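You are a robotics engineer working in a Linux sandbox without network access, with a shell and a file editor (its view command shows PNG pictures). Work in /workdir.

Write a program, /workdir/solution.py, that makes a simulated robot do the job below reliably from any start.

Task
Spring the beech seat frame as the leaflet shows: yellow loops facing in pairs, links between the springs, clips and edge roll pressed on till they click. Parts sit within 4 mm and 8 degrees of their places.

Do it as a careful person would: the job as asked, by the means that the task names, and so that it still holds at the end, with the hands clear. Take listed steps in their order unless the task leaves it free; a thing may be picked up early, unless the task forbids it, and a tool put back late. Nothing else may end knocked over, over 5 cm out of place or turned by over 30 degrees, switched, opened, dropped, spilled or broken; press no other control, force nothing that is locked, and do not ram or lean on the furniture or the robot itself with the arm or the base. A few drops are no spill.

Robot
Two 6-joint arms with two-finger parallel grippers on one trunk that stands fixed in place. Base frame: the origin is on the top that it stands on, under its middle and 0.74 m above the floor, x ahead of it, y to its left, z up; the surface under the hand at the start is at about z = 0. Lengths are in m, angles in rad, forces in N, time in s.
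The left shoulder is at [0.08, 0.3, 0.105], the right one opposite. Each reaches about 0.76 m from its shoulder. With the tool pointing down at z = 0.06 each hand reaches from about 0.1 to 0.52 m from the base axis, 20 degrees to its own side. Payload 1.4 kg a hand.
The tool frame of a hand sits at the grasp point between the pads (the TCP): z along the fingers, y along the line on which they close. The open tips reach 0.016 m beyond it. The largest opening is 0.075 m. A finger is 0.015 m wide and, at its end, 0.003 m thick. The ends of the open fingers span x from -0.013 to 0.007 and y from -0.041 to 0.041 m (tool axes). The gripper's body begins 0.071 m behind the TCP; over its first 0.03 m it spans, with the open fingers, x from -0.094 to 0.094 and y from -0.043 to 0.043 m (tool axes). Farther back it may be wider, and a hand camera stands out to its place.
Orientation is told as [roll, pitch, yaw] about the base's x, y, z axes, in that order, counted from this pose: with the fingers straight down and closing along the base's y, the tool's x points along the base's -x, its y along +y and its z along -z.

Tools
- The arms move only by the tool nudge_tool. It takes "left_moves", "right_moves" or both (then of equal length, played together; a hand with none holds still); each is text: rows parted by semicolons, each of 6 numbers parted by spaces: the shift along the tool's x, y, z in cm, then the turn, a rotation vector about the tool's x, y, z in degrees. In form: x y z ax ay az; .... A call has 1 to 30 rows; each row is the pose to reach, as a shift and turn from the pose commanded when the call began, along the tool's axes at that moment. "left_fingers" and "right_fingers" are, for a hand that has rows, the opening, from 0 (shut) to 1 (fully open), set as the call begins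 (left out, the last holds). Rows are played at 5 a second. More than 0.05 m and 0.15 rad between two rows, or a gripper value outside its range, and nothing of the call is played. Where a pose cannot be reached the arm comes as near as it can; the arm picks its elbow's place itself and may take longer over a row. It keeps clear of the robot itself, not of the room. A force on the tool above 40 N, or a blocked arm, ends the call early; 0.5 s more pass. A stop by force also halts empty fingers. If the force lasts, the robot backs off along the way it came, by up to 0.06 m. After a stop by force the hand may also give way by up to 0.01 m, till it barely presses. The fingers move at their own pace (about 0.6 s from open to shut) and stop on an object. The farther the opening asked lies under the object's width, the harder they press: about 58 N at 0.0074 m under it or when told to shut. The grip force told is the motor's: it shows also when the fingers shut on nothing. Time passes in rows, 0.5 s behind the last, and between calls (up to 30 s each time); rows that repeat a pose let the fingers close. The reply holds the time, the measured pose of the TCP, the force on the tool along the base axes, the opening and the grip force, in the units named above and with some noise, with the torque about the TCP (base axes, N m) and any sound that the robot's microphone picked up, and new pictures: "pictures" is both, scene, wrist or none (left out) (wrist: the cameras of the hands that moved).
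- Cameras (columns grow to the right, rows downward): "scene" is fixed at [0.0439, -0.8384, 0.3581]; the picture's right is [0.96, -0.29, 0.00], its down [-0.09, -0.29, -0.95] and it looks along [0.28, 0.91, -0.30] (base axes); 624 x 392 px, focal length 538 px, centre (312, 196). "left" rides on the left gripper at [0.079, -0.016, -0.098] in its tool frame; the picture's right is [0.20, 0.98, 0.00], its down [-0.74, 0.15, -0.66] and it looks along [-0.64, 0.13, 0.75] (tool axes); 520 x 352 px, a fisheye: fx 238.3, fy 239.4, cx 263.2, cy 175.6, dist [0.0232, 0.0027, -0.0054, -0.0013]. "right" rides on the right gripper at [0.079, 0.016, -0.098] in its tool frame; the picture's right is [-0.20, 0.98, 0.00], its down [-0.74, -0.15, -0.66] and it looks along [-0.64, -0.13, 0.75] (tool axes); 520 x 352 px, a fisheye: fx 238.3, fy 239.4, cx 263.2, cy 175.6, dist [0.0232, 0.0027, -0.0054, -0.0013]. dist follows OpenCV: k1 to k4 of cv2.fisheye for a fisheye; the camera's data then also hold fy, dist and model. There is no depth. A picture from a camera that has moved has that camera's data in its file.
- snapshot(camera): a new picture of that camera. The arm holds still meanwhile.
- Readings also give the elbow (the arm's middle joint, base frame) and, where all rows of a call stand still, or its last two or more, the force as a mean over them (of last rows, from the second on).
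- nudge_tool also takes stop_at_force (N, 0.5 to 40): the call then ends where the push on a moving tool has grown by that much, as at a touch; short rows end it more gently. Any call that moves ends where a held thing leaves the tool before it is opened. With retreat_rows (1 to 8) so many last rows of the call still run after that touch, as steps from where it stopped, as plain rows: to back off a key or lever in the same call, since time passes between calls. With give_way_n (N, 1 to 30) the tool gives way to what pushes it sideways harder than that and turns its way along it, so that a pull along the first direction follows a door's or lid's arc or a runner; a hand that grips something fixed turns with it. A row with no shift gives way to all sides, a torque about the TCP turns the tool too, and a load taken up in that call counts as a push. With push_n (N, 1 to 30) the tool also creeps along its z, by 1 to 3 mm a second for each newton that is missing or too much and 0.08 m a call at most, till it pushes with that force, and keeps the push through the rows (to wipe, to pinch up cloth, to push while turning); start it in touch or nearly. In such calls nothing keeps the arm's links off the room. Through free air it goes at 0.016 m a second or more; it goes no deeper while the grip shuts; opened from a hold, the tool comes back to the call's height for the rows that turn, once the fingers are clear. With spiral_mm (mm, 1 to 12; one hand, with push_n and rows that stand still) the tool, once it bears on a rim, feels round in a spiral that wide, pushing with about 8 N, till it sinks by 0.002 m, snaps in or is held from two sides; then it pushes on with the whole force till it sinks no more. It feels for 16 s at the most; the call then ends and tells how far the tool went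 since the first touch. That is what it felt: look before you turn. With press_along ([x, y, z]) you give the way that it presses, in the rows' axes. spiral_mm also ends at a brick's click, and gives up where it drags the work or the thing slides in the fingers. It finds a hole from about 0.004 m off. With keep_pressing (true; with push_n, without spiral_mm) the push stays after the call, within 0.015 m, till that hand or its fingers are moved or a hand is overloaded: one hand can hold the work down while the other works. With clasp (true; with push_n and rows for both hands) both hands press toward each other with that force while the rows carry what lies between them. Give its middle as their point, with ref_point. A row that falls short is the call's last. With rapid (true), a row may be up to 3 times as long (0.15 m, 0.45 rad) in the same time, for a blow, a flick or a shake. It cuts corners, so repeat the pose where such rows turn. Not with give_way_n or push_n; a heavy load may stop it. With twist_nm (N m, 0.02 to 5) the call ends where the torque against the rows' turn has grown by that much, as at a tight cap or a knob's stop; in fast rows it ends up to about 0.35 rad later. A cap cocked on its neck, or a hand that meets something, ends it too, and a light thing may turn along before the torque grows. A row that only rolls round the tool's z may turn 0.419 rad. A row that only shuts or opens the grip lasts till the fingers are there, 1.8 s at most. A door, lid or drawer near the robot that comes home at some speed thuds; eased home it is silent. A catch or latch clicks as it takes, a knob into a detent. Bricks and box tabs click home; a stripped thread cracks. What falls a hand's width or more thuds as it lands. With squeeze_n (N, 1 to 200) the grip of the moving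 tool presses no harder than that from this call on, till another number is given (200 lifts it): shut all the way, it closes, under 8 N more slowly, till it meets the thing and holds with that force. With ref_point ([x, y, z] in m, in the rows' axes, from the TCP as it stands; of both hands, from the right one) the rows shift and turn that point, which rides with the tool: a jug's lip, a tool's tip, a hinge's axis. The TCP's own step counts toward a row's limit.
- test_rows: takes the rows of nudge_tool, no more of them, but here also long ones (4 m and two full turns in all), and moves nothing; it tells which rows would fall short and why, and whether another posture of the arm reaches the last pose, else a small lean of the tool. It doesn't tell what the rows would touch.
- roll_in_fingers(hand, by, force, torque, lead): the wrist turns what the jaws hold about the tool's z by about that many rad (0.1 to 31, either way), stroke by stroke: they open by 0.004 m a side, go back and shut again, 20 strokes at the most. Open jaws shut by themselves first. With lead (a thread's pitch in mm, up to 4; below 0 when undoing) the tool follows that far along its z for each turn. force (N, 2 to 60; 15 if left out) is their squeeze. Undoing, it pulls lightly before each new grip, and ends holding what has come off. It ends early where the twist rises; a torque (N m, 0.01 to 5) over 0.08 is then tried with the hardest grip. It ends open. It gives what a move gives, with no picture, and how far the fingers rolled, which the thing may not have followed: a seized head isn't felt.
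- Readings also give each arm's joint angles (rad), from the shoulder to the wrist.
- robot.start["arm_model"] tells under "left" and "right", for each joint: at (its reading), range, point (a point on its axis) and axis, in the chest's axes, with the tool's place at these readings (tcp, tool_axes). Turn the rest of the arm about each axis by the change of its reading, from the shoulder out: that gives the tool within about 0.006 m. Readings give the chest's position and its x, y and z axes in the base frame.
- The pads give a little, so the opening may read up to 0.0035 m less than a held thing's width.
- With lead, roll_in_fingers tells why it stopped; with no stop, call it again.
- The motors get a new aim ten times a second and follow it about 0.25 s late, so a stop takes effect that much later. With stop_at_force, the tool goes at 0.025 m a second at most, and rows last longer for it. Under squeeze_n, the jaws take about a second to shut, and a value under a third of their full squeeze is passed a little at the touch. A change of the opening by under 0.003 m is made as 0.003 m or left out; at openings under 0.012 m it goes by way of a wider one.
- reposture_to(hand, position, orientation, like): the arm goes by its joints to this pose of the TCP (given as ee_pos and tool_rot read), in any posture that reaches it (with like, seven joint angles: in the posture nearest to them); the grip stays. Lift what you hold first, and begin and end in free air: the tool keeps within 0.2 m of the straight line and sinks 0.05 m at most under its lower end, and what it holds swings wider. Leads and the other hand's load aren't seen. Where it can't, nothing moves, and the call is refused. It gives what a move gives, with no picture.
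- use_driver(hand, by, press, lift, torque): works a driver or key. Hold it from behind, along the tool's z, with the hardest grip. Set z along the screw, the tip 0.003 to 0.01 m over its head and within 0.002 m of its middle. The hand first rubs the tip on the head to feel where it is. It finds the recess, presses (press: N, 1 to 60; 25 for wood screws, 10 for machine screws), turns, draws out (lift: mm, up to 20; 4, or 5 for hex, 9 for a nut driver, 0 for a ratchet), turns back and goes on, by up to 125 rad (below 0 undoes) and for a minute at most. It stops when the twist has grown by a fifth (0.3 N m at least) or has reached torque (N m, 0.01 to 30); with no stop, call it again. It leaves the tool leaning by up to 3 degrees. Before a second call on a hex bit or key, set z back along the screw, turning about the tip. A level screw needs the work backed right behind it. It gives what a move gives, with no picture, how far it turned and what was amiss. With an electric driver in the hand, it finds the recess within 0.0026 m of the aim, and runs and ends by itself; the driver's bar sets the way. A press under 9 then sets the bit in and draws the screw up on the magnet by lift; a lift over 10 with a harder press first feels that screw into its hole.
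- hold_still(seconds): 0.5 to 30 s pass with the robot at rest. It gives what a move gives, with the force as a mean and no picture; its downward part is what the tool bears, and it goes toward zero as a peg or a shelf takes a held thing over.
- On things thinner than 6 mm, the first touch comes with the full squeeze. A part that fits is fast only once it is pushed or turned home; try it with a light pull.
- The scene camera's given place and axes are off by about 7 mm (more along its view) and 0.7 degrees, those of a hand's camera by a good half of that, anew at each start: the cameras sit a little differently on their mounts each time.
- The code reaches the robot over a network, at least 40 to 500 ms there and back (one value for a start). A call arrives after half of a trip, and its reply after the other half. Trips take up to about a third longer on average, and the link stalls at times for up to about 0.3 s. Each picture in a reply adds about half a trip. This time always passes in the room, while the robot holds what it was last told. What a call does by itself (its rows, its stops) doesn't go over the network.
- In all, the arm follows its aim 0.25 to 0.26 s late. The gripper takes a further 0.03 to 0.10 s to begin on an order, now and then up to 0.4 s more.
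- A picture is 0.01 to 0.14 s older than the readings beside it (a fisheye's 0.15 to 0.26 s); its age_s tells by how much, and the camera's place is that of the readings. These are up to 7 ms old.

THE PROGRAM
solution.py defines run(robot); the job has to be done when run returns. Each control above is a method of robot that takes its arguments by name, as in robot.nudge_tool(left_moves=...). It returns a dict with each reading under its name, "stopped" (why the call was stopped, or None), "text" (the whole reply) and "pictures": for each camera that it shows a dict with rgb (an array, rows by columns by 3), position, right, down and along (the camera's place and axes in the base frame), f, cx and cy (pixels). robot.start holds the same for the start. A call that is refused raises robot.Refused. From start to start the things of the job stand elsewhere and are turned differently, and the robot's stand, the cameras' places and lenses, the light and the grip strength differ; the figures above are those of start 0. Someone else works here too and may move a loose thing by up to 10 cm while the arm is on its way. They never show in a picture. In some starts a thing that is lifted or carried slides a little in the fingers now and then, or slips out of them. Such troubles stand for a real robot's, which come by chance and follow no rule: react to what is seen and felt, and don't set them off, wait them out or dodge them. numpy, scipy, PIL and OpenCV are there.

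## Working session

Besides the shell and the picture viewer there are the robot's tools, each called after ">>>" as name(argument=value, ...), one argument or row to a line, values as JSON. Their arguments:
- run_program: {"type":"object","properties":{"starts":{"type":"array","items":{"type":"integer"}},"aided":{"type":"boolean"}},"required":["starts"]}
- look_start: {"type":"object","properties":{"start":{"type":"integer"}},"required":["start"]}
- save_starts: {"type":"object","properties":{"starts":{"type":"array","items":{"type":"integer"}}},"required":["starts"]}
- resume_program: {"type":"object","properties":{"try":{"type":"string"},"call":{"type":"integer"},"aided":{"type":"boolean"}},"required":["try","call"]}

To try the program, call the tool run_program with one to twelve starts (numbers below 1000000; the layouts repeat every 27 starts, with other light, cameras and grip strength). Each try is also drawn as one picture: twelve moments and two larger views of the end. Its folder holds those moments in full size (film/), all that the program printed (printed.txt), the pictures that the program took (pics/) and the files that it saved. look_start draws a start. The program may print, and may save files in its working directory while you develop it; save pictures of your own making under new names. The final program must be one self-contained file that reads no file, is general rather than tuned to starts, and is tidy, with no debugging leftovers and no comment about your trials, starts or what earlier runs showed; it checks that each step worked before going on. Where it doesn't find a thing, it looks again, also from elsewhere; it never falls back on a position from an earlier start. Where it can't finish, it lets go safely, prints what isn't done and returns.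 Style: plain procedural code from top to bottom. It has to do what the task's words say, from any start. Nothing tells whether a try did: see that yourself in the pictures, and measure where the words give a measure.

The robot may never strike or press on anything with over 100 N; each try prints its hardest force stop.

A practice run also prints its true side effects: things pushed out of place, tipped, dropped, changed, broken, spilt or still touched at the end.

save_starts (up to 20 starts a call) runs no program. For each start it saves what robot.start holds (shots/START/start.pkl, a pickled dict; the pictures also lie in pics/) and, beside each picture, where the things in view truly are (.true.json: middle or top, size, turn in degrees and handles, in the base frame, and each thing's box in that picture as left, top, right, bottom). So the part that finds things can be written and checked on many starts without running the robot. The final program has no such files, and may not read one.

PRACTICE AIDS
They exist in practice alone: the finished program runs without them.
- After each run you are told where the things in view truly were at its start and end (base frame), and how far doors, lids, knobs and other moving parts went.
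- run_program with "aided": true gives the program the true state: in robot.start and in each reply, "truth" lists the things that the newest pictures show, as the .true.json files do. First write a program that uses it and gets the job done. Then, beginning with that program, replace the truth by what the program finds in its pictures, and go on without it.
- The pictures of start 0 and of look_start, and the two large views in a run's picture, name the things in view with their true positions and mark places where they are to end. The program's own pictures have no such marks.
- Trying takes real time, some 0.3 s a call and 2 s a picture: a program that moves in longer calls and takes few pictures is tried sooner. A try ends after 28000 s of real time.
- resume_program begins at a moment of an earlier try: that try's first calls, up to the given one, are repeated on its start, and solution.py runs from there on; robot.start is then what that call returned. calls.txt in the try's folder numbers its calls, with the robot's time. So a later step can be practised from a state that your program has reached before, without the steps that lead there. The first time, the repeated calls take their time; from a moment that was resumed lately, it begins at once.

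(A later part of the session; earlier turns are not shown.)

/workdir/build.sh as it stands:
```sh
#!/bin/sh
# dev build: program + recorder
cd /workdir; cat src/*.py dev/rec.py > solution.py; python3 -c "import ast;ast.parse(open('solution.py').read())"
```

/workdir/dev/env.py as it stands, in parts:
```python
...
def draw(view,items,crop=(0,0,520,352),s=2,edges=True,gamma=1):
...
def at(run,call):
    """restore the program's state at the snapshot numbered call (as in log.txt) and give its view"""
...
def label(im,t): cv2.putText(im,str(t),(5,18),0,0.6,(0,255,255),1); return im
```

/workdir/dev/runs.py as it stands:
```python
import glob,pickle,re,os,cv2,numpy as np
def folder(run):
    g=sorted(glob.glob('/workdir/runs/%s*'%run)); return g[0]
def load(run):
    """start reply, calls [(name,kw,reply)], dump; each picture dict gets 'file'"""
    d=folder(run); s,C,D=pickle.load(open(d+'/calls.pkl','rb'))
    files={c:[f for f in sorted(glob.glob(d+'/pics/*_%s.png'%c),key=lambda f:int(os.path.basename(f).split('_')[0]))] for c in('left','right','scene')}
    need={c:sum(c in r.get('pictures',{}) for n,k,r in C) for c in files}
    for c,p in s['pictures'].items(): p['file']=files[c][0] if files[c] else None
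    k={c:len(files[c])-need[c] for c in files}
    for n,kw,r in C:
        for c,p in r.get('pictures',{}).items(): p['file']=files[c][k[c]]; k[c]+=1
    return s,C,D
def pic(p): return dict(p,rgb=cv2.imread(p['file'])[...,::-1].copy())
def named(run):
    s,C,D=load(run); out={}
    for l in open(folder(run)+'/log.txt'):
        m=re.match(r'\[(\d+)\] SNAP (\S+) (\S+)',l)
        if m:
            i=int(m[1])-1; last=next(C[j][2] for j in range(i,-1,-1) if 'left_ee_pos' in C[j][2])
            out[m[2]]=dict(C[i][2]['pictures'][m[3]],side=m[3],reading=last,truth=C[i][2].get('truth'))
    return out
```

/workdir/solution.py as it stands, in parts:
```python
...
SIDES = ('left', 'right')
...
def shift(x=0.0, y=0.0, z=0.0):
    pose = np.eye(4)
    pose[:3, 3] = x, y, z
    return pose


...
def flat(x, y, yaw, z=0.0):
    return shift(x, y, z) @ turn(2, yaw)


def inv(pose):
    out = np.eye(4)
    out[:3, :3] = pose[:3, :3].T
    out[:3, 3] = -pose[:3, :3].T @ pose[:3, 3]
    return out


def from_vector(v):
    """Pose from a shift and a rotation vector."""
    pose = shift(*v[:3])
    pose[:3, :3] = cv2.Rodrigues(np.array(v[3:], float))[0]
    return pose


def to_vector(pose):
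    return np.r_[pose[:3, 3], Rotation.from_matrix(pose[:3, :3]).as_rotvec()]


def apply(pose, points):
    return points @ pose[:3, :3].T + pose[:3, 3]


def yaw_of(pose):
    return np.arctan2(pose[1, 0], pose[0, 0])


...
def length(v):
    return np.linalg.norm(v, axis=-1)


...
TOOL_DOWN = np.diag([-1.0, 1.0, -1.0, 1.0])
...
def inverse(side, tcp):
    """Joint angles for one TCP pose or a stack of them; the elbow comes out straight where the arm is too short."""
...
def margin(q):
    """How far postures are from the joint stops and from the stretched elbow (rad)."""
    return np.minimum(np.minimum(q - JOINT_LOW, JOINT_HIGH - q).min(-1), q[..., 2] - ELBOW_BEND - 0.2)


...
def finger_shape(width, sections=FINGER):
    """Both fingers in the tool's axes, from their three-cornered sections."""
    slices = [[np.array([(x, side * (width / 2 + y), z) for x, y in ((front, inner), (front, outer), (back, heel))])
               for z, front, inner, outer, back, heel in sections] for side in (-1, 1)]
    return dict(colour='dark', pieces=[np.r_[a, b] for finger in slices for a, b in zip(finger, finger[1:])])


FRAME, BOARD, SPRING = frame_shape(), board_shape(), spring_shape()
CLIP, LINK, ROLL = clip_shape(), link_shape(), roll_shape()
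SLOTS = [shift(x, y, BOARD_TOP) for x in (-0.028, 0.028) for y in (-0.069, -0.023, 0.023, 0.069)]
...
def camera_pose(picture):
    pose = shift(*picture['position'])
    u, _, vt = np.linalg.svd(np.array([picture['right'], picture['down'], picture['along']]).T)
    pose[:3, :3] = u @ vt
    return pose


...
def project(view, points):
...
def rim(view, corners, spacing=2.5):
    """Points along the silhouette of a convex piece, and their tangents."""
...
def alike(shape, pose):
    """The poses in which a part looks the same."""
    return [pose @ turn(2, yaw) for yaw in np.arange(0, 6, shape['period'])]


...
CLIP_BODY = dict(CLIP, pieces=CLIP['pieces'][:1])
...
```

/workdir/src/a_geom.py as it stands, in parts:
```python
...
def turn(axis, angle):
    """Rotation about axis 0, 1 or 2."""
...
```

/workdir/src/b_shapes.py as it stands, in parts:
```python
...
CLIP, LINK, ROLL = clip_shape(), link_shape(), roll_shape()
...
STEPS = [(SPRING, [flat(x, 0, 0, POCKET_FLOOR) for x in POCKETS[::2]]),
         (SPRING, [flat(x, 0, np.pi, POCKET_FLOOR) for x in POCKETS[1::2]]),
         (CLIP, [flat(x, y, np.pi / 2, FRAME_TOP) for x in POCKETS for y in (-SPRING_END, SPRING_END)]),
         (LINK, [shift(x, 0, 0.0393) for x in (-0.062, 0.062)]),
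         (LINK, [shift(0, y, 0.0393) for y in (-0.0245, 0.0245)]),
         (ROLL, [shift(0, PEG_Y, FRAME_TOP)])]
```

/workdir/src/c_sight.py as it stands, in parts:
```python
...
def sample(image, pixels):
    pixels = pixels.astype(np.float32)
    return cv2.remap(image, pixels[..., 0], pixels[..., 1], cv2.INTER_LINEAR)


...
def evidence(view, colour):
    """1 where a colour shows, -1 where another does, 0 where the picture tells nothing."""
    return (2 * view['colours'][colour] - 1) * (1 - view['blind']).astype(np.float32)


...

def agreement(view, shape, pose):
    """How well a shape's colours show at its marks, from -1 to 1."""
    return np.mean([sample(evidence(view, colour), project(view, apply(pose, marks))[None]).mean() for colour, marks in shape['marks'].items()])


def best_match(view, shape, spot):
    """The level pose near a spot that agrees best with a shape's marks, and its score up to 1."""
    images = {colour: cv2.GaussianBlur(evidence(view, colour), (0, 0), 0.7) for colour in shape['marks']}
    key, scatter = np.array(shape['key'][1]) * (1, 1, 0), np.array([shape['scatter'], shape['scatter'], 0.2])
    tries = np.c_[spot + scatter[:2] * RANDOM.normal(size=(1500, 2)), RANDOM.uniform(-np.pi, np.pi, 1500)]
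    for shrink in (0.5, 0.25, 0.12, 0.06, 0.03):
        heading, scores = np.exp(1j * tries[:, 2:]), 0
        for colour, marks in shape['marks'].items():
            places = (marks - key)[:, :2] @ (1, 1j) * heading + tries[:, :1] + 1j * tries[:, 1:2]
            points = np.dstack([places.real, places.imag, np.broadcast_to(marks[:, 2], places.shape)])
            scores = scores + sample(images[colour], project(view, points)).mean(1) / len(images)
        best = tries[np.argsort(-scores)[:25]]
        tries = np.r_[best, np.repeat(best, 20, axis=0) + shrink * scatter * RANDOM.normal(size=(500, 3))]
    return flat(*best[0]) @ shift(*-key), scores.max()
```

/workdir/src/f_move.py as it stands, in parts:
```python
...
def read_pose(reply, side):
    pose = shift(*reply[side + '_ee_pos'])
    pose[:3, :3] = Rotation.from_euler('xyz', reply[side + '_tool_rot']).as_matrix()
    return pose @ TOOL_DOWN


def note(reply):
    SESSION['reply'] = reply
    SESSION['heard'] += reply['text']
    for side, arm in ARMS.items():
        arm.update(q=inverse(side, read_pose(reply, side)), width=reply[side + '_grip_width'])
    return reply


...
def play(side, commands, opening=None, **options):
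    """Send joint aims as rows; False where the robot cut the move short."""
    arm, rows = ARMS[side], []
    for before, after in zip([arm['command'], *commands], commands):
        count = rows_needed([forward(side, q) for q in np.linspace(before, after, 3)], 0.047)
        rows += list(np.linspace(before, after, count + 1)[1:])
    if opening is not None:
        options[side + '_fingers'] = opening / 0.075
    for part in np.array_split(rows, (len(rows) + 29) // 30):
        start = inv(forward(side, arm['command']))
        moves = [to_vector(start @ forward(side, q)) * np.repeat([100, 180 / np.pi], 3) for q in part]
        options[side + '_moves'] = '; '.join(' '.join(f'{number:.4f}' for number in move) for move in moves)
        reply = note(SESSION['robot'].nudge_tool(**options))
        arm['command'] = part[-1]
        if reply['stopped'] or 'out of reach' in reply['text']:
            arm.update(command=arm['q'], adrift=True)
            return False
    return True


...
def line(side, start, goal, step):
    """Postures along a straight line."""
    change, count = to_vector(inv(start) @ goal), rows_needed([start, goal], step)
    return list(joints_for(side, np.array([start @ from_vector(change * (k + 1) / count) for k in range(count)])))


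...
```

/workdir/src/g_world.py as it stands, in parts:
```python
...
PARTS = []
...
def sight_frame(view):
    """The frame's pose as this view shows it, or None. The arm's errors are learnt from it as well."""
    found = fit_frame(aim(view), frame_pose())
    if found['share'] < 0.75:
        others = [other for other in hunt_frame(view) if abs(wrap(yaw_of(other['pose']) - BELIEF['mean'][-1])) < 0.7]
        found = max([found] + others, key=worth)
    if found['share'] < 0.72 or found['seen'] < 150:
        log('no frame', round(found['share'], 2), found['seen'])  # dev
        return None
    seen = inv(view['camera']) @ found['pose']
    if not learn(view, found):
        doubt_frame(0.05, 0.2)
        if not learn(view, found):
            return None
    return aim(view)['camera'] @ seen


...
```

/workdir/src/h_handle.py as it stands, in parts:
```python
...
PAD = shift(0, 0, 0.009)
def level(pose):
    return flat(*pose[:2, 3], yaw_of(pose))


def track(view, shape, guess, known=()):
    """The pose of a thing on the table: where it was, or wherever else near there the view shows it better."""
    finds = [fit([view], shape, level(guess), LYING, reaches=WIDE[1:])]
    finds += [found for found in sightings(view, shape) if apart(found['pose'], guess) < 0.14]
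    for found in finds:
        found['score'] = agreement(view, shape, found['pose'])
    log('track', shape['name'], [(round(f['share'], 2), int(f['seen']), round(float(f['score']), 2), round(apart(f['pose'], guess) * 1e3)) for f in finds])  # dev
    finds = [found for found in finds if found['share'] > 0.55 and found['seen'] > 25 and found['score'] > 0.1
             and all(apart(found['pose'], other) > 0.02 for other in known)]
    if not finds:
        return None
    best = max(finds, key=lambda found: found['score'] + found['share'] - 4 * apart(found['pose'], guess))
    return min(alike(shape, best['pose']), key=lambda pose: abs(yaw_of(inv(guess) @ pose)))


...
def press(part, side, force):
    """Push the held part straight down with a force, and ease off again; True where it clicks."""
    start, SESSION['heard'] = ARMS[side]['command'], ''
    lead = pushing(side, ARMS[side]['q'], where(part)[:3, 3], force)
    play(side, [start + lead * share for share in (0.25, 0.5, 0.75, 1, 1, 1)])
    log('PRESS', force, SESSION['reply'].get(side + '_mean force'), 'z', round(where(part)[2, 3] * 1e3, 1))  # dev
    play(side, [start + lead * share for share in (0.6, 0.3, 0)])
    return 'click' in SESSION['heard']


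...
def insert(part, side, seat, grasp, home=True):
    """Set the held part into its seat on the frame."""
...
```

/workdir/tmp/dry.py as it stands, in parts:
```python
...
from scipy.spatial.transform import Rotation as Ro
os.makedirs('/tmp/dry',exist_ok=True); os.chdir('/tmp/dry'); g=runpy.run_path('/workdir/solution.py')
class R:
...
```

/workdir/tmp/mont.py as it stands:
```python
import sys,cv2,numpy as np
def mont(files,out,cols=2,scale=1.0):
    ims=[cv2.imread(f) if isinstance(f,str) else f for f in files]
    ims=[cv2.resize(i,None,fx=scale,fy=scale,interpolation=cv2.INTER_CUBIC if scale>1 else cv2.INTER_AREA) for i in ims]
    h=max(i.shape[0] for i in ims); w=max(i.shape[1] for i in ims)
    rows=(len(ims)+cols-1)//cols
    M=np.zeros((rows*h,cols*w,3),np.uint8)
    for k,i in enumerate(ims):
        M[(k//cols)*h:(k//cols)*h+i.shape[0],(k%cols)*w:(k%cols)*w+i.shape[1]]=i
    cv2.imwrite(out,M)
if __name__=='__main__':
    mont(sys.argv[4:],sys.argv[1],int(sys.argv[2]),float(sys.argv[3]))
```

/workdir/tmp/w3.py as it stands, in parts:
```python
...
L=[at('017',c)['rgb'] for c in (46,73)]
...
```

```bash
cd /workdir; cat tmp/p1.py | head -12; python3 -c "
import pickle;L=pickle.load(open('dev/layouts.pkl','rb'));print(type(L),len(L));x=L[0];print({k:(v if not isinstance(v,list) else len(v)) for k,v in x.items()} if isinstance(x,dict) else x)" | cut -c1-600; grep -h TEXT runs/017_start0/log.txt | cut -c1-250 | head; python3 -c "
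import sys;sys.path.insert(0,'dev');import runs;s,C,D=runs.load('017');print(C[200][2].keys(),C[200][2]['text'])"
```

```text
exec(open('/workdir/dev/env.py').read())
from scipy.optimize import linear_sum_assignment
LAY=pickle.load(open('dev/layouts.pkl','rb'))
for s in map(int,sys.argv[1:]) if len(sys.argv)>1 else range(27):
    L=LAY[s]; F=L['frame']; B=L['clips'][0]@shift(0.028,-0.069,-0.02); t0=time.time()
    if length(B[:2,3]-np.mean([c[:2,3] for c in L['clips']],0))>0.03: print('board?')
    P=[dict(shape=S,pose=X,done=False) for S,l in((SPRING,L['springs']),(LINK,L['links']),(ROLL,L['roll']),(CLIP,[B@x for x in SLOTS])) for X in l]
    unk=np.zeros(MAP_POINTS.shape[:2],np.float32); unk[(MAP_POINTS[...,0]>F[0,3]+0.23)&(abs(MAP_POINTS[...,1]-F[1,3])<.21)]=.1; unk[(MAP_POINTS[...,0]>.68)|(MAP_POINTS[...,1]>0.7)|(MAP_POINTS[...,1]<B[1,3]-0.16)]=0.01
    out=[]
    for S,seats in STEPS:
        seats=list(seats)
        while seats:
<class 'list'> 27
{'frame': array([[-0.20791169, -0.9781476 ,  0.        ,  0.31021852],
       [ 0.9781476 , -0.20791169,  0.        ,  0.12892088],
       [ 0.        ,  0.        ,  1.        ,  0.        ],
       [ 0.        ,  0.        ,  0.        ,  1.        ]]), 'springs': 4, 'links': 4, 'clips': 7, 'roll': 1}
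[339] TEXT ['heard: snap'] None
dict_keys(['stopped', 'text', 'time', 'left_ee_pos', 'left_tool_rot', 'left_force', 'left_torque', 'left_grip_width', 'left_grip_force', 'left_joint angles', 'left_elbow', 'right_ee_pos', 'right_tool_rot', 'right_force', 'right_torque', 'right_grip_width', 'right_grip_force', 'right_joint angles', 'right_elbow', "right joints allow a turn about the tool's z of", 'chest position', 'chest axes', 'pictures']) time: 338.9
left_ee_pos: [0.2001, 0.5041, 0.1612]
left_tool_rot: [0.04, 0.0, 1.018]
left_force: [0.0, 0.4, 0.1]
left_torque: [-0.02, -0.03, -0.02]
left_grip_width: 0.043
left_grip_force: 0.1
left_joint angles: [-0.953, 0.082, 0.0, 1.595, 1.464, 1.611, 0.065]
left_elbow: [0.0838, 0.3338, 0.3679]
right_ee_pos: [0.331, 0.0521, 0.0785]
right_tool_rot: [0.054, -0.284, 1.78]
right_force: [-2.7, -3.6, -2.7]
right_torque: [0.01, -0.02, -0.03]
right_grip_width: 0.0168
right_grip_force: 58.6
right_joint angles: [0.895, 0.681, 0.0, 1.079, 1.243, 1.318, -0.876]
right_elbow: [0.176, -0.1549, 0.3099]
right joints allow a turn about the tool's z of: [2.967, -1.047]
chest position: [-0.0, -0.0, 0.1051]
chest axes: [[1.0, 0.0, 0.0], [0.0, 1.0, 0.0], [0.0, 0.0, 1.0]]
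```

```bash
cd /workdir; sed -n '/^\[33[0-9]\]/p;/^\[34[0-9]\]/p' runs/017_start0/log.txt | cut -c1-170 | tail -22; grep -c "" runs/017_start0/log.txt; grep -E "PICK (link|edge)|=== edge" runs/017_start0/log.txt | tail -3 | cut -c1-170; python3 -c "
import sys;sys.path.insert(0,'dev');import runs;s,C,D=runs.load('017');print(C[338][2]['text'][-300:]); print(C[338][2].keys())"
```

```text
[330] DOWN3 [ 1.2  0.6  1.  -6.5 -5.7 -3.9] [ 0.004  -0.0065  0.0055 -0.0138 -0.0222  0.0151]
[331] PRESS 4 [1.03, 1.15, 4.47] z 32.2
[333] PRESS 8 [0.66, 1.22, 6.72] z 31.1
[335] PRESS 14 [1.21, 1.79, 13.37] z 29.2
[337] PRESS 20 [-3.12, 1.01, 16.63] z 27.9
[339] TEXT ['heard: snap'] None
[339] PRESS 28 [0.58, 2.02, 24.09] z 20.4
[340] DOWN4 [ 1.9  0.3 -0.6 -7.4 -3.8 -1.3]
[343] learn left chi 1.9 share 0.89 217
[343] relocate 0.85 199 [ -0.1  -1.1  -2.8 -23.1 -26.8  13.8]
389
[257] PICK link right off [ 0.  -0.8 -1.5  2.7  2.8  2.3] width 0.0168 58.5
[274] ===== edge roll left cost 3.0 True width 0.025 lean 40 [ 0.495 -0.082 -3.069] [ 0.    -0.146]
[287] PICK edge roll left off [-3.4 -3.  -0.3  4.2 -1.  -6. ] width 0.0248 58.1
0.0
right_joint angles: [-1.002, 0.054, 0.0, 1.613, 1.511, 1.635, 0.014]
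right_elbow: [0.079, -0.3289, 0.369]
left joints allow a turn about the tool's z of: [0.873, -3.316]
chest position: [-0.0, -0.0, 0.1051]
chest axes: [[1.0, 0.0, 0.0004], [0.0, 1.0, 0.0001], [-0.0004, -0.0001, 1.0]]
heard: snap
dict_keys(['stopped', 'text', 'time', 'left_ee_pos', 'left_tool_rot', 'left_force', 'left_mean force', 'left_torque', 'left_grip_width', 'left_grip_force', 'left_joint angles', 'left_elbow', 'right_ee_pos', 'right_tool_rot', 'right_force', 'right_mean force', 'right_torque', 'right_grip_width', 'right_grip_force', 'right_joint angles', 'right_elbow', "left joints allow a turn about the tool's z of", 'chest position', 'chest axes', 'heard', 'pictures'])
```

```bash
cd /workdir; sed -n '/^\[28[7-9]\]/p;/^\[29[0-9]\]/p;/^\[3[0-2][0-9]\]/p' runs/017_start0/log.txt | grep -v settle | grep -v learn | cut -c1-130 | tail -12; cat > tmp/w5.py <<'E'
exec(open('/workdir/dev/env.py').read())
ims=[]
for c in (327,343):
    v=at('017',c); F=sight_frame(v); p=[p for p in PARTS if p['shape'] is ROLL][0]
    ims.append(label(draw(v,[(ROLL,F@STEPS[-1][1][0]@turn(2,np.pi))],s=1.5),v['call']))
f=sorted(glob.glob('runs/017_start0/film/*'));print(f[-3:])
mont(ims,'tmp/m.png',2,1)
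E
python3 tmp/w5.py
```

```text
[308] DOWN2 [-0.1 -1.5 10.2 -3.2  3.2  9.8]
[311] held 0.62 109 [ 1.4  0.6  0.1 -0.4  1.7  2.7]
[311] ALIGN 3.1 [-3.  -0.6 18.  -1.5  0.2  2.9]
[315] held 0.62 109 [1.6 0.5 0.1 3.2 0.6 6.6]
[315] ALIGN 2.8 [ 0.9 -2.2 15.4 -9.7  0.2 -4.3]
[319] held 0.81 142 [ 1.5  0.7  0.1 -0.1  1.7  3.3]
[319] ALIGN 1.6 [-1.3  0.8 11.2  8.1 -4.8  1.3]
[323] held 0.65 115 [1.6 0.5 0.1 2.5 0.8 5.9]
[323] ALIGN 2.2 [ 0.4 -2.1 17.6 -7.   0.   0.7]
[327] DOWN1 [-0.   0.6  8.6  3.4 -3.1 -3.2] [ 0.004   0.0126  0.0229 -0.0267 -0.0106 -0.0032]
[328] PRESS 3 [-0.51, 1.71, 4.22] z 32.9
[329] DOWN2 [  1.3   0.4   1.4   0.7 -10.2 -10.5]
learn left chi 1.1 share 0.85 182
learn left chi 1.9 share 0.89 217
['runs/017_start0/film/09_352s.png', 'runs/017_start0/film/10_447s.png', 'runs/017_start0/film/11_525s.png']
```

View /workdir/tmp/m.png

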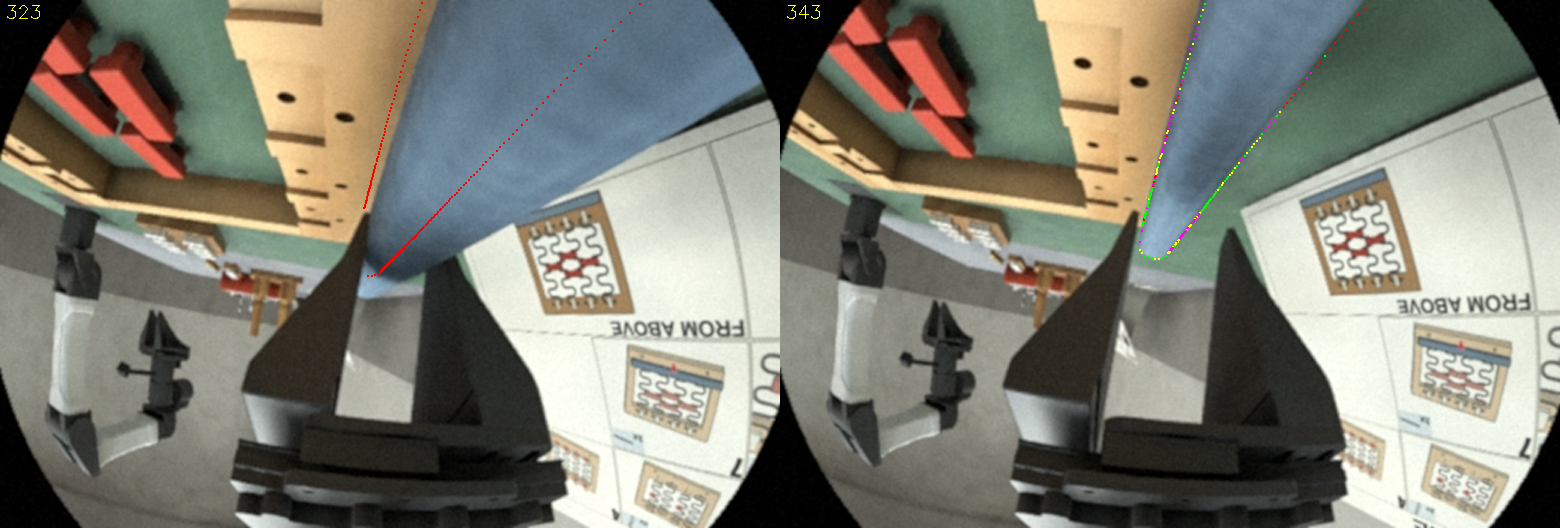

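```bash
cd /workdir
cat > dev/fake.py <<'E'
# offline stand-in: python3 dev/fake.py LAYOUT [events]; events like move:frame:12 (at pick n), drop:3, slip:5
import os,sys,pickle,runpy,time,numpy as np,cv2
from scipy.spatial.transform import Rotation as Ro
lay=int(sys.argv[1]); EV=[e.split(':') for e in sys.argv[2:]]
d='/tmp/fake/%d'%lay; os.makedirs(d,exist_ok=True); os.chdir(d)
g=runpy.run_path('/workdir/solution.py')['run'].__globals__; globals().update({k:v for k,v in g.items() if not k.startswith('_') and k!='run'})
L=pickle.load(open('/workdir/dev/layouts.pkl','rb'))[lay]; rng=np.random.default_rng(lay)
B=L['clips'][0]@shift(0.028,-0.069,-0.02)
W=dict(frame=L['frame'],board=B,table=np.eye(4))
P=[dict(shape=S,pose=X,on='table') for S,l in((SPRING,L['springs']),(LINK,L['links']),(ROLL,L['roll'])) for X in l]+[dict(shape=CLIP,pose=x,on='board') for x in SLOTS]
COL=dict(wood=(215,180,135),white=(200,205,205),red=(190,60,45),blue=(90,125,165),dark=(45,45,45),hole=(40,30,20))
def at(p): return W[p['on']]@p['pose']
class R:
    Refused=KeyError
    def __init__(s):
        st=pickle.load(open(f'/workdir/shots/{lay}/start.pkl','rb')); s.st=st; s.w={}; s.cmd={}; s.M={}; s.t=0; s.picks=0; s.n=0; s.pics=0
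        for h in SIDES: W[h]=s.cmd[h]=read_pose(st,h); s.w[h]=0.075; s.M[h]=inv(W[h])@camera_pose(st['pictures'][h])
        s.start=dict(s.reply(),pictures={h:s.pic(h) for h in SIDES})
    def pic(s,h):
        s.pics+=1; p=s.st['pictures'][h]; C=W[h]@s.M[h]; im=np.zeros((704,1040,3),np.uint8); im[:]=(88,110,92)
        v=dict(camera=C,dist=np.array(p['dist']),focal=2*np.array([p['f'],p['fy']]),centre=2*np.array([p['cx'],p['cy']])+.5)
        def poly(c,col):
            if ((c-C[:3,3])@C[:3,2]).max()<0.01: return
            cv2.fillPoly(im,[np.round((project(v,rim(v,c,3)[0]))*16).astype(np.int32)],col,shift=4)
        def show(S,X):
            for c in S.get('pieces',()): poly(apply(X,c),COL[S['colour']])
            for c,k in S.get('details',()): poly(apply(X,c),COL[k])
            if 'line' in S:
                l=apply(X,S['line']); px=np.round(project(v,l)*16).astype(int); z=length(l-C[:3,3])
                for i in range(199):
                    if (l[i]-C[:3,3])@C[:3,2]>0.02: cv2.line(im,tuple(px[i]),tuple(px[i+1]),(225,190,50) if 94<=i<105 else (62,65,70),max(1,int(.004*v['focal'][0]/z[i])),shift=4)
        show(FRAME,W['frame']); show(BOARD,W['board'])
        for q in sorted(P,key=lambda q:at(q)[2,3]-0.01*length(at(q)[:3,3]-C[:3,3])):
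            show(CLIP_BODY if q['shape'] is CLIP and q['on'] in('frame','board') else q['shape'],at(q))
        show(finger_shape(s.w[h]),W[h])
        im=cv2.GaussianBlur(cv2.resize(im,(520,352),interpolation=cv2.INTER_AREA),(0,0),.7)
        im=np.clip(im+rng.normal(size=im.shape)*2,0,255).astype(np.uint8)
        if os.environ.get('PICS'): cv2.imwrite('%03d.png'%s.n,im[...,::-1])
        return dict(p,rgb=im,position=C[:3,3],right=C[:3,0],down=C[:3,1],along=C[:3,2])
    def reply(s,heard=None,stopped=None):
        r=dict(stopped=stopped,text='time'+('\nheard: '+heard if heard else ''),pictures={},time=s.t); s.n+=1
        if heard: r['heard']=heard
        for h in SIDES:
            r.update({h+'_ee_pos':W[h][:3,3],h+'_tool_rot':Ro.from_matrix((W[h]@TOOL_DOWN)[:3,:3]).as_euler('xyz'),h+'_grip_width':s.w[h],h+'_grip_force':0,h+'_joint angles':[0]*7,h+'_force':[0,0,0]})
        return r
    def snapshot(s,camera): s.n+=1; return dict(pictures={camera:s.pic(camera)},text='')
    def reposture_to(s,hand,position,orientation,like=None):
        X=shift(*position); X[:3,:3]=Ro.from_euler('xyz',orientation).as_matrix(); W[hand]=s.cmd[hand]=X@TOOL_DOWN; return s.reply()
    def test_rows(s,**k): return s.reply()
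    def seat(s,p):
        for S,seats in STEPS:
            for x in seats:
                if S is p['shape']:
                    for y in alike(S,x):
                        e=to_vector(inv(W['frame']@y)@at(p))
                        if length(e[:2])<.012 and abs(e[5])<.3 and e[2]<0.016: return y,length(e[:2])
        return None,1
    def free(s,p,fall=False):
        y,e=s.seat(p)
        if e<0.003: p.update(on='frame',pose=y if p.get('home') or not p['shape']['force'] else shift(z=.004)@y)
        else:
            if not fall and at(p)[2,3]>0.006: print('DROPPED',p['shape']['name'],at(p)[:3,3])
            p.update(pose=level(at(p)),on='table')
    def nudge_tool(s,**k):
        heard=stopped=None
        for h in SIDES:
            if h+'_moves' not in k: continue
            held=next((p for p in P if p['on']==h),None); o=k.get(h+'_fingers')
            if o is not None:
                assert 0<=o<=1
                if held and o*.075>s.w[h]: s.free(held); held=None
                if not held:
                    old,s.w[h]=s.w[h],o*.075
                    for p in P:
                        X=inv(W[h]@shift(0,0,.009))@at(p); mid=apply(X,np.array([0,0,p['shape']['tips']+.004]))
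                        for yaw,w,_ in p['shape']['grips']:
                            if o==0 and abs(mid[0])<.012 and abs(mid[2])<.012 and abs(mid[1])<(old-w)/2 and abs((X@turn(2,yaw))[1,1])>.95 and not held:
                                held=p; p.update(pose=shift(0,-mid[1],0)@inv(W[h])@at(p),on=h,home=False); s.w[h]=w-.001; s.picks+=1; s.since=0
            rows=np.array([r.split() for r in k[h+'_moves'].split(';')],float)/np.repeat([100,180/np.pi],3); assert len(rows)<=30
            Q=[np.eye(4)]+[from_vector(v) for v in rows]; c0=s.cmd[h]; s.t+=.2*len(rows)+.7
            for a,b in zip(Q,Q[1:]):
                v=to_vector(inv(a)@b); assert length(v[:3])<=0.05 and length(v[3:])<=0.15,v
                W[h]=s.cmd[h]=c0@b
                if margin(inverse(h,W[h]))<-0.19: print('LIMIT',h,s.n,inverse(h,W[h]))
                if held:
                    y,e=s.seat(held)
                    if y is not None and at(held)[2,3]<y[2,3]-0.003:
                        if at(held)[2,3]<y[2,3]-.012 and not held.get('home') and held['shape']['force']: held['home']=True; heard='snap'
                        W[h]=(W['frame']@y)@inv(held['pose']) if at(held)[2,3]<y[2,3]-.006 else W[h]
                    for e in EV:
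                        if e[0] in('drop','slip') and int(e[1])==s.picks and W[h][2,3]>0.1:
                            EV.remove(e); print('event',e,held['shape']['name'])
                            if e[0]=='slip': held['pose']=PAD@from_vector([.002,0,.003,0,.1,0])@inv(PAD)@held['pose']
                            else: s.free(held,True); held=None; s.w[h]=0; stopped='lost'; break
                    if stopped: break
                for p in P:
                    if not held and p['on']=='frame' and p['shape']['force'] and not p.get('home') and s.w[h]<.01:
                        tip=apply(inv(at(p))@W[h],np.array([0,0,.016]))
                        if abs(tip[1])<.01 and abs(tip[0])<np.concatenate(p['shape']['pieces'])[:,0].max() and tip[2]<0: p.update(home=True,pose=shift(z=-.004)@p['pose']); heard='snap'
            for e in EV:
                if e[0]=='move' and int(e[2])<=s.picks and not held and W[h][2,3]>0.1:
                    EV.remove(e); print('event',e); D=flat(*np.array(e[3:6],float))
                    if e[1] in W: W[e[1]]=shift(*D[:3,3])@W[e[1]]@turn(2,yaw_of(D))
                    else:
                        p=[p for p in P if p['shape']['name'].endswith(e[1]) and p['on']=='table'][-1]; p['pose']=shift(*D[:3,3])@p['pose']@turn(2,yaw_of(D))
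        return s.reply(heard,stopped)
t=time.time(); r=R(); g['run'](r)
ok=sum(p['on']=='frame' and (p.get('home') or not p['shape']['force']) for p in P)
print('layout',lay,'in place',ok,'of 17; picks',r.picks,'calls',r.n,'pics',r.pics,'sim %.0f s, cpu %.0f s'%(r.t,time.time()-t))
E
sed -i "s/return 'click' in SESSION\['heard'\]/return 'snap' in SESSION['heard']/" src/h_handle.py; sed -i "s/SESSION\['heard'\] += reply\['text'\]/SESSION['heard'] += str(reply.get('heard', ''))/" src/f_move.py; ./build.sh; PICS=1 python3 dev/fake.py 0; tail -25 /tmp/fake/0/log.txt | cut -c1-160
```

```text
layout 0 in place 16 of 17; picks 17 calls 286 pics 84 sim 657 s, cpu 32 s
[257] learn right chi 0.6 share 1.00 216
[257] held 1.0 52 [ 0.2  0.2  0.1 -0.1  3.9  1.4]
[257] ALIGN 0.2 depth 8.0 [ 0.1  0.1  0.8 -1.1  1.5  0.8]
[258] DOWN [-0. -0.  0. -0. -0.  0.] [ 0. -0.  0. -0. -0.  0.]
[258] END [-0. -0.  0. -0. -0.  0.]
[261] learn right chi 0.7 share 0.99 307
[261] relocate 0.99 85 [-0.7  0.1  0.7 13.7  5.6  1. ]
[261] ===== link right cost 0.8 True width 0.018 lean 20 [ 0.469 -0.177 -1.336] [0.     0.0245]
[263] track link [(np.float64(0.99), 87, 0.89, 2), (np.float64(0.98), 88, 0.89, 2)]
[265] PICK link right off [ 0. -0.  0. -0.  0.  0.] width 0.016999999999999998 0
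[268] learn right chi 0.6 share 1.00 323
[268] held 0.85 46 [ 0.1  0.3  0.  -0.2  4.5  1.7]
[268] ALIGN 0.7 depth -12.0 [-0.3 -0.6 20.8 -0.3 -5.5 -2.3]
[270] learn right chi 1.0 share 1.00 302
[270] held 0.98 53 [ 0.1  0.2 -0.  -0.2  4.8  2.5]
[270] ALIGN 0.3 depth 7.9 [-0.2  0.1  0.9 -0.3 -1.1  0.3]
[271] DOWN [ 0.  0. -0.  0. -0. -0.] [ 0. -0.  0. -0. -0.  0.]
[271] END [ 0.  0. -0.  0. -0. -0.]
[274] learn right chi 0.3 share 1.00 298
[274] relocate 0.99 88 [  0.4  -0.4   0.6 -15.   -4.7   0.3]
[274] ===== edge roll left cost 2.1 True width 0.025 lean 35 [ 0.439 -0.105 -0.003] [ 0.    -0.146]
[279] track edge roll [(np.float64(1.0), 218, 0.5, 1), (np.float64(0.87), 164, 0.64, 50)]
[281] PICK edge roll left off [-0.  0.  0.  0.  0.  0.] width 0.024 0
[285] no frame 0.96 95
[285] INSERT FAILED
```

```bash
cd /workdir; python3 - <<'E'
s=open('src/c_sight.py').read()
a=s.index("def agreement"); b=s.index("def best_match")
s=s[:a]+'''def agreement(view, shape, pose):
    """How well a shape's colours show at those of its marks that are in view, from -1 to 1."""
    votes = [sample(evidence(view, colour), project(view, apply(pose, marks))[None]) for colour, marks in shape['marks'].items()]
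    return np.mean([vote.sum() / max(np.count_nonzero(vote), 0.3 * vote.size) for vote in votes])


'''+s[b:]
open('src/c_sight.py','w').write(s)
E
sed -i "s/found\['share'\] < 0.72 or found\['seen'\] < 150/found['share'] < 0.68 or found['seen'] < 80/" src/g_world.py; sed -i "s/(round(f\['share'\], 2), int/(round(float(f['share']), 2), int/" src/h_handle.py; ./build.sh; (python3 dev/fake.py 0 & python3 dev/fake.py 1; wait; python3 dev/fake.py 2 & python3 dev/fake.py 4; wait)
```

```text
layout 0 in place 15 of 17; picks 17 calls 292 pics 85 sim 671 s, cpu 33 s
layout 1 in place 15 of 17; picks 20 calls 350 pics 89 sim 862 s, cpu 35 s
layout 2 in place 16 of 17; picks 19 calls 329 pics 94 sim 781 s, cpu 40 s
layout 4 in place 15 of 17; picks 21 calls 356 pics 93 sim 849 s, cpu 40 s
```

```bash
cd /workdir; grep -E "FAILED|no frame" /tmp/fake/[0124]/log.txt; grep -A14 "=== edge" /tmp/fake/0/log.txt | cut -c1-150;  grep -E "PRESS|TEXT|=== clip" /tmp/fake/0/log.txt | cut -c1-100 | awk '{print $2,$3}' | tr '\n' ';'
```

```text
/tmp/fake/0/log.txt:[22] no frame 0.0 0
/tmp/fake/0/log.txt:[22] no frame 1.0 6
/tmp/fake/0/log.txt:[22] no frame 0.34 90
/tmp/fake/0/log.txt:[291] no frame 1.0 47
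/tmp/fake/0/log.txt:[291] INSERT FAILED
/tmp/fake/1/log.txt:[22] no frame 0.0 0
/tmp/fake/1/log.txt:[22] no frame 0.0 0
/tmp/fake/1/log.txt:[22] no frame 0.0 0
/tmp/fake/1/log.txt:[342] PICK FAILED
/tmp/fake/1/log.txt:[349] INSERT FAILED
/tmp/fake/2/log.txt:[22] no frame 0.57 32
/tmp/fake/2/log.txt:[22] no frame 0.0 0
/tmp/fake/2/log.txt:[22] no frame 1.0 6
/tmp/fake/2/log.txt:[22] no frame 0.95 55
/tmp/fake/2/log.txt:[320] PICK FAILED
/tmp/fake/2/log.txt:[328] INSERT FAILED
/tmp/fake/4/log.txt:[22] no frame 0.67 10
/tmp/fake/4/log.txt:[22] no frame 0.0 0
/tmp/fake/4/log.txt:[22] no frame 0.0 0
/tmp/fake/4/log.txt:[22] no frame 1.0 14
/tmp/fake/4/log.txt:[348] PICK FAILED
/tmp/fake/4/log.txt:[355] INSERT FAILED
[278] ===== edge roll left cost 2.1 True width 0.025 lean 35 [ 0.439 -0.104  3.14 ] [ 0.    -0.146]
[283] track edge roll [(1.0, 218, 0.76, 2), (0.78, 129, 0.8, 78)]
[285] PICK edge roll left off [ 0.  0. -0.  0.  0. -0.] width 0.024 0
[289] learn left chi 1.4 share 0.97 95
[289] held 1.0 168 [ 0.8 -0.1  0.1  0.5  0.3 -0.4]
[289] ALIGN 1.4 depth -10.9 [-1.3  0.3 22.9  0.8 -1.  -0.1]
[291] no frame 1.0 47
[291] INSERT FAILED
===== clip;PRESS 5;PRESS 10;PRESS 16;PRESS 22;PRESS 30;===== clip;TEXT ['heard:;PRESS 5;===== clip;PRESS 5;PRESS 10;TEXT ['heard:;===== clip;TEXT ['heard:;PRESS 5;===== clip;TEXT ['heard:;PRESS 5;===== clip;TEXT ['heard:;PRESS 5;===== clip;TEXT ['heard:;PRESS 5;===== clip;PRESS 5;TEXT ['heard:;PRESS 10;
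```

>>> run_program(
  starts=[0,1,2,4],
)

```text
start 0: the program ran to its end; ended at 192 s after 78 calls; force stops 0; side effects: none; picture: runs/019_start0/film.png
truly, at the start (base frame, m): beech seat frame middle [0.32, 0.131, 0.022], turned 102.0 degrees; zigzag spring middle [0.255, 0.474, 0.01], turned -8.0 degrees; zigzag spring middle [0.339, 0.472, 0.01], turned 0.0 degrees; zigzag spring middle [0.431, 0.491, 0.01], turned -179.0 degrees; zigzag spring middle [0.503, 0.458, 0.01], turned -2.0 degrees; spring link middle [0.356, -0.218, 0.01], turned -91.0 degrees; spring link middle [0.413, -0.17, 0.01], turned -102.0 degrees; spring link middle [0.471, -0.177, 0.01], turned -76.0 degrees; spring link middle [0.548, -0.21, 0.01], turned 174.0 degrees; spring clip middle [0.242, -0.203, 0.019], turned -91.0 degrees; spring clip middle [0.241, -0.249, 0.019], turned -91.0 degrees; spring clip middle [0.24, -0.295, 0.019], turned -91.0 degrees; spring clip middle [0.24, -0.341, 0.019], turned -91.0 degrees; spring clip middle [0.298, -0.204, 0.019], turned -91.0 degrees; spring clip middle [0.297, -0.25, 0.019], turned -91.0 degrees; spring clip middle [0.296, -0.296, 0.019], turned -91.0 degrees
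truly, at the end (base frame, m): beech seat frame middle [0.32, 0.131, 0.022], turned 102.0 degrees; zigzag spring middle [0.304, 0.159, 0.038], turned 101.0 degrees; zigzag spring middle [0.316, 0.098, 0.038], turned -79.0 degrees; zigzag spring middle [0.329, 0.038, 0.038], turned 102.0 degrees; zigzag spring middle [0.503, 0.458, 0.01], turned -2.0 degrees; spring link middle [0.356, -0.218, 0.01], turned -91.0 degrees; spring link middle [0.413, -0.17, 0.01], turned -102.0 degrees; spring link middle [0.471, -0.177, 0.01], turned -76.0 degrees; spring link middle [0.548, -0.21, 0.01], turned 174.0 degrees; spring clip middle [0.242, -0.203, 0.019], turned -91.0 degrees; spring clip middle [0.241, -0.249, 0.019], turned -91.0 degrees; spring clip middle [0.24, -0.295, 0.019], turned -91.0 degrees; spring clip middle [0.24, -0.341, 0.019], turned -91.0 degrees; spring clip middle [0.296, -0.296, 0.019], turned -91.0 degrees; spring clip middle [0.296, -0.342, 0.019], turned -91.0 degrees; edge roll middle [0.483, -0.096, 0.013], turned 2.0 degrees
CRASH Traceback (most recent call last):
  File "solution.py", line 1199, in run
    _inner_run(rec)
    ~~~~~~~~~~^^^^^
  File "solution.py", line 1134, in run
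    part, n, way = next_move(shape, seats)
                   ~~~~~~~~~^^^^^^^^^^^^^^
  File "solution.py", line 1110, in next_move
    pairs = list(zip(*linear_sum_assignment(costs)))
                      ~~~~~~~~~~~~~~~~~~~~~^^^^^^^
ValueError: expected a matrix (2-D array), got a 1 array

start 1: the program ran to its end; ended at 218 s after 85 calls; force stops 0; side effects: none; picture: runs/019_start1/film.png
truly, at the start (base frame, m): beech seat frame middle [0.319, 0.194, 0.022], turned 0.0 degrees; zigzag spring middle [0.142, 0.558, 0.01], turned -28.0 degrees; zigzag spring middle [0.318, 0.569, 0.01], turned -30.0 degrees; zigzag spring middle [0.435, 0.607, 0.01], turned 0.0 degrees; zigzag spring middle [0.557, 0.591, 0.01], turned -5.0 degrees; spring link middle [0.427, -0.071, 0.01], turned 103.0 degrees; spring link middle [0.443, -0.211, 0.01], turned -123.0 degrees; spring link middle [0.566, -0.114, 0.01], turned 27.0 degrees; spring link middle [0.489, -0.097, 0.01], turned -86.0 degrees; spring clip middle [0.209, -0.061, 0.019], turned -79.0 degrees; spring clip middle [0.218, -0.106, 0.019], turned -79.0 degrees; spring clip middle [0.227, -0.151, 0.019], turned -79.0 degrees; spring clip middle [0.236, -0.196, 0.019], turned -79.0 degrees; spring clip middle [0.264, -0.05, 0.019], turned -79.0 degrees; spring clip middle [0.273, -0.095, 0.019], turned -79.0 degrees; spring clip middle [0.282, -0.14, 0.019], turned -79.0 degrees
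truly, at the end (base frame, m): beech seat frame middle [0.319, 0.194, 0.022], turned 0.0 degrees; zigzag spring middle [0.226, 0.204, 0.038], turned 0.0 degrees; zigzag spring middle [0.35, 0.203, 0.038], turned 0.0 degrees; zigzag spring middle [0.288, 0.204, 0.038], turned 179.0 degrees; zigzag spring middle [0.557, 0.591, 0.01], turned -5.0 degrees; spring link middle [0.427, -0.071, 0.01], turned 103.0 degrees; spring link middle [0.443, -0.211, 0.01], turned -123.0 degrees; spring link middle [0.566, -0.114, 0.01], turned 27.0 degrees; spring link middle [0.489, -0.097, 0.01], turned -86.0 degrees; spring clip middle [0.209, -0.061, 0.019], turned -79.0 degrees; spring clip middle [0.218, -0.106, 0.019], turned -79.0 degrees; spring clip middle [0.227, -0.151, 0.019], turned -79.0 degrees; spring clip middle [0.236, -0.196, 0.019], turned -79.0 degrees; spring clip middle [0.264, -0.05, 0.019], turned -79.0 degrees; spring clip middle [0.273, -0.095, 0.019], turned -79.0 degrees; edge roll middle [0.388, 0.015, 0.013], turned 0.0 degrees
CRASH Traceback (most recent call last):
  File "solution.py", line 1199, in run
    _inner_run(rec)
    ~~~~~~~~~~^^^^^
  File "solution.py", line 1134, in run
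    part, n, way = next_move(shape, seats)
                   ~~~~~~~~~^^^^^^^^^^^^^^
  File "solution.py", line 1110, in next_move
    pairs = list(zip(*linear_sum_assignment(costs)))
                      ~~~~~~~~~~~~~~~~~~~~~^^^^^^^
ValueError: expected a matrix (2-D array), got a 1 array

start 2: the program ran to its end; ended at 955 s after 377 calls; force stops 0; side effects: wsprung roll is still touched; picture: runs/019_start2/film.png
truly, at the start (base frame, m): beech seat frame middle [0.357, 0.053, 0.022], turned -91.0 degrees; zigzag spring middle [0.216, 0.365, 0.01], turned -7.0 degrees; zigzag spring middle [0.303, 0.374, 0.01], turned 2.0 degrees; zigzag spring middle [0.393, 0.375, 0.01], turned -9.0 degrees; zigzag spring middle [0.484, 0.408, 0.01], turned 2.0 degrees; spring link middle [0.399, -0.253, 0.01], turned -60.0 degrees; spring link middle [0.345, -0.4, 0.01], turned 41.0 degrees; spring link middle [0.478, -0.305, 0.01], turned 117.0 degrees; spring link middle [0.542, -0.28, 0.01], turned -53.0 degrees; spring clip middle [0.19, -0.272, 0.019], turned -89.0 degrees; spring clip middle [0.191, -0.318, 0.019], turned -89.0 degrees; spring clip middle [0.192, -0.364, 0.019], turned -89.0 degrees; spring clip middle [0.193, -0.41, 0.019], turned -89.0 degrees; spring clip middle [0.246, -0.271, 0.019], turned -89.0 degrees; spring clip middle [0.247, -0.317, 0.019], turned -89.0 degrees; spring clip middle [0.248, -0.363, 0.019], turned -89.0 degrees
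truly, at the end (base frame, m): beech seat frame middle [0.357, 0.053, 0.022], turned -91.0 degrees; zigzag spring middle [0.368, 0.084, 0.038], turned 89.0 degrees; zigzag spring middle [0.368, 0.145, 0.038], turned -91.0 degrees; zigzag spring middle [0.367, 0.023, 0.038], turned -91.0 degrees; zigzag spring middle [0.366, -0.04, 0.038], turned 89.0 degrees; spring link middle [0.367, -0.008, 0.048], turned 89.0 degrees; spring link middle [0.368, 0.116, 0.048], turned 90.0 degrees; spring link middle [0.343, 0.054, 0.048], turned -91.0 degrees; spring link middle [0.392, 0.053, 0.048], turned 89.0 degrees; spring clip middle [0.258, 0.147, 0.031], turned 89.0 degrees; spring clip middle [0.478, 0.144, 0.031], turned 90.0 degrees; spring clip middle [0.257, 0.085, 0.031], turned 89.0 degrees; spring clip middle [0.476, -0.042, 0.031], turned -90.0 degrees; spring clip middle [0.478, 0.082, 0.031], turned -91.0 degrees; spring clip middle [0.256, 0.023, 0.031], turned -91.0 degrees; spring clip middle [0.256, -0.039, 0.031], turned -90.0 degrees

start 4: the program ran to its end; ended at 221 s after 79 calls; force stops 0; side effects: wsprung spring2 is still touched; picture: runs/019_start4/film.png
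truly, at the start (base frame, m): beech seat frame middle [0.393, 0.124, 0.022], turned -3.0 degrees; zigzag spring middle [0.252, 0.439, 0.01], turned -7.0 degrees; zigzag spring middle [0.339, 0.417, 0.01], turned -4.0 degrees; zigzag spring middle [0.421, 0.419, 0.01], turned -2.0 degrees; zigzag spring middle [0.588, 0.502, 0.01], turned 13.0 degrees; spring link middle [0.416, -0.241, 0.01], turned -54.0 degrees; spring link middle [0.399, -0.354, 0.01], turned -122.0 degrees; spring link middle [0.618, -0.207, 0.01], turned 148.0 degrees; spring link middle [0.547, -0.286, 0.01], turned -77.0 degrees; spring clip middle [0.195, -0.245, 0.019], turned -71.0 degrees; spring clip middle [0.21, -0.288, 0.019], turned -71.0 degrees; spring clip middle [0.225, -0.332, 0.019], turned -71.0 degrees; spring clip middle [0.24, -0.375, 0.019], turned -71.0 degrees; spring clip middle [0.248, -0.226, 0.019], turned -71.0 degrees; spring clip middle [0.263, -0.27, 0.019], turned -71.0 degrees; spring clip middle [0.278, -0.313, 0.019], turned -71.0 degrees
truly, at the end (base frame, m): beech seat frame middle [0.393, 0.124, 0.022], turned -3.0 degrees; zigzag spring middle [0.302, 0.139, 0.038], turned -3.0 degrees; zigzag spring middle [0.425, 0.132, 0.038], turned -3.0 degrees; zigzag spring middle [0.365, 0.136, 0.05], turned 177.0 degrees; zigzag spring middle [0.588, 0.502, 0.01], turned 13.0 degrees; spring link middle [0.416, -0.241, 0.01], turned -54.0 degrees; spring link middle [0.399, -0.354, 0.01], turned -122.0 degrees; spring link middle [0.618, -0.207, 0.01], turned 148.0 degrees; spring link middle [0.547, -0.286, 0.01], turned -77.0 degrees; spring clip middle [0.195, -0.245, 0.019], turned -71.0 degrees; spring clip middle [0.21, -0.288, 0.019], turned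 -71.0 degrees; spring clip middle [0.225, -0.332, 0.019], turned -71.0 degrees; spring clip middle [0.24, -0.375, 0.019], turned -71.0 degrees; spring clip middle [0.248, -0.226, 0.019], turned -71.0 degrees; spring clip middle [0.263, -0.27, 0.019], turned -71.0 degrees; spring clip middle [0.278, -0.313, 0.019], turned -71.0 degrees
```

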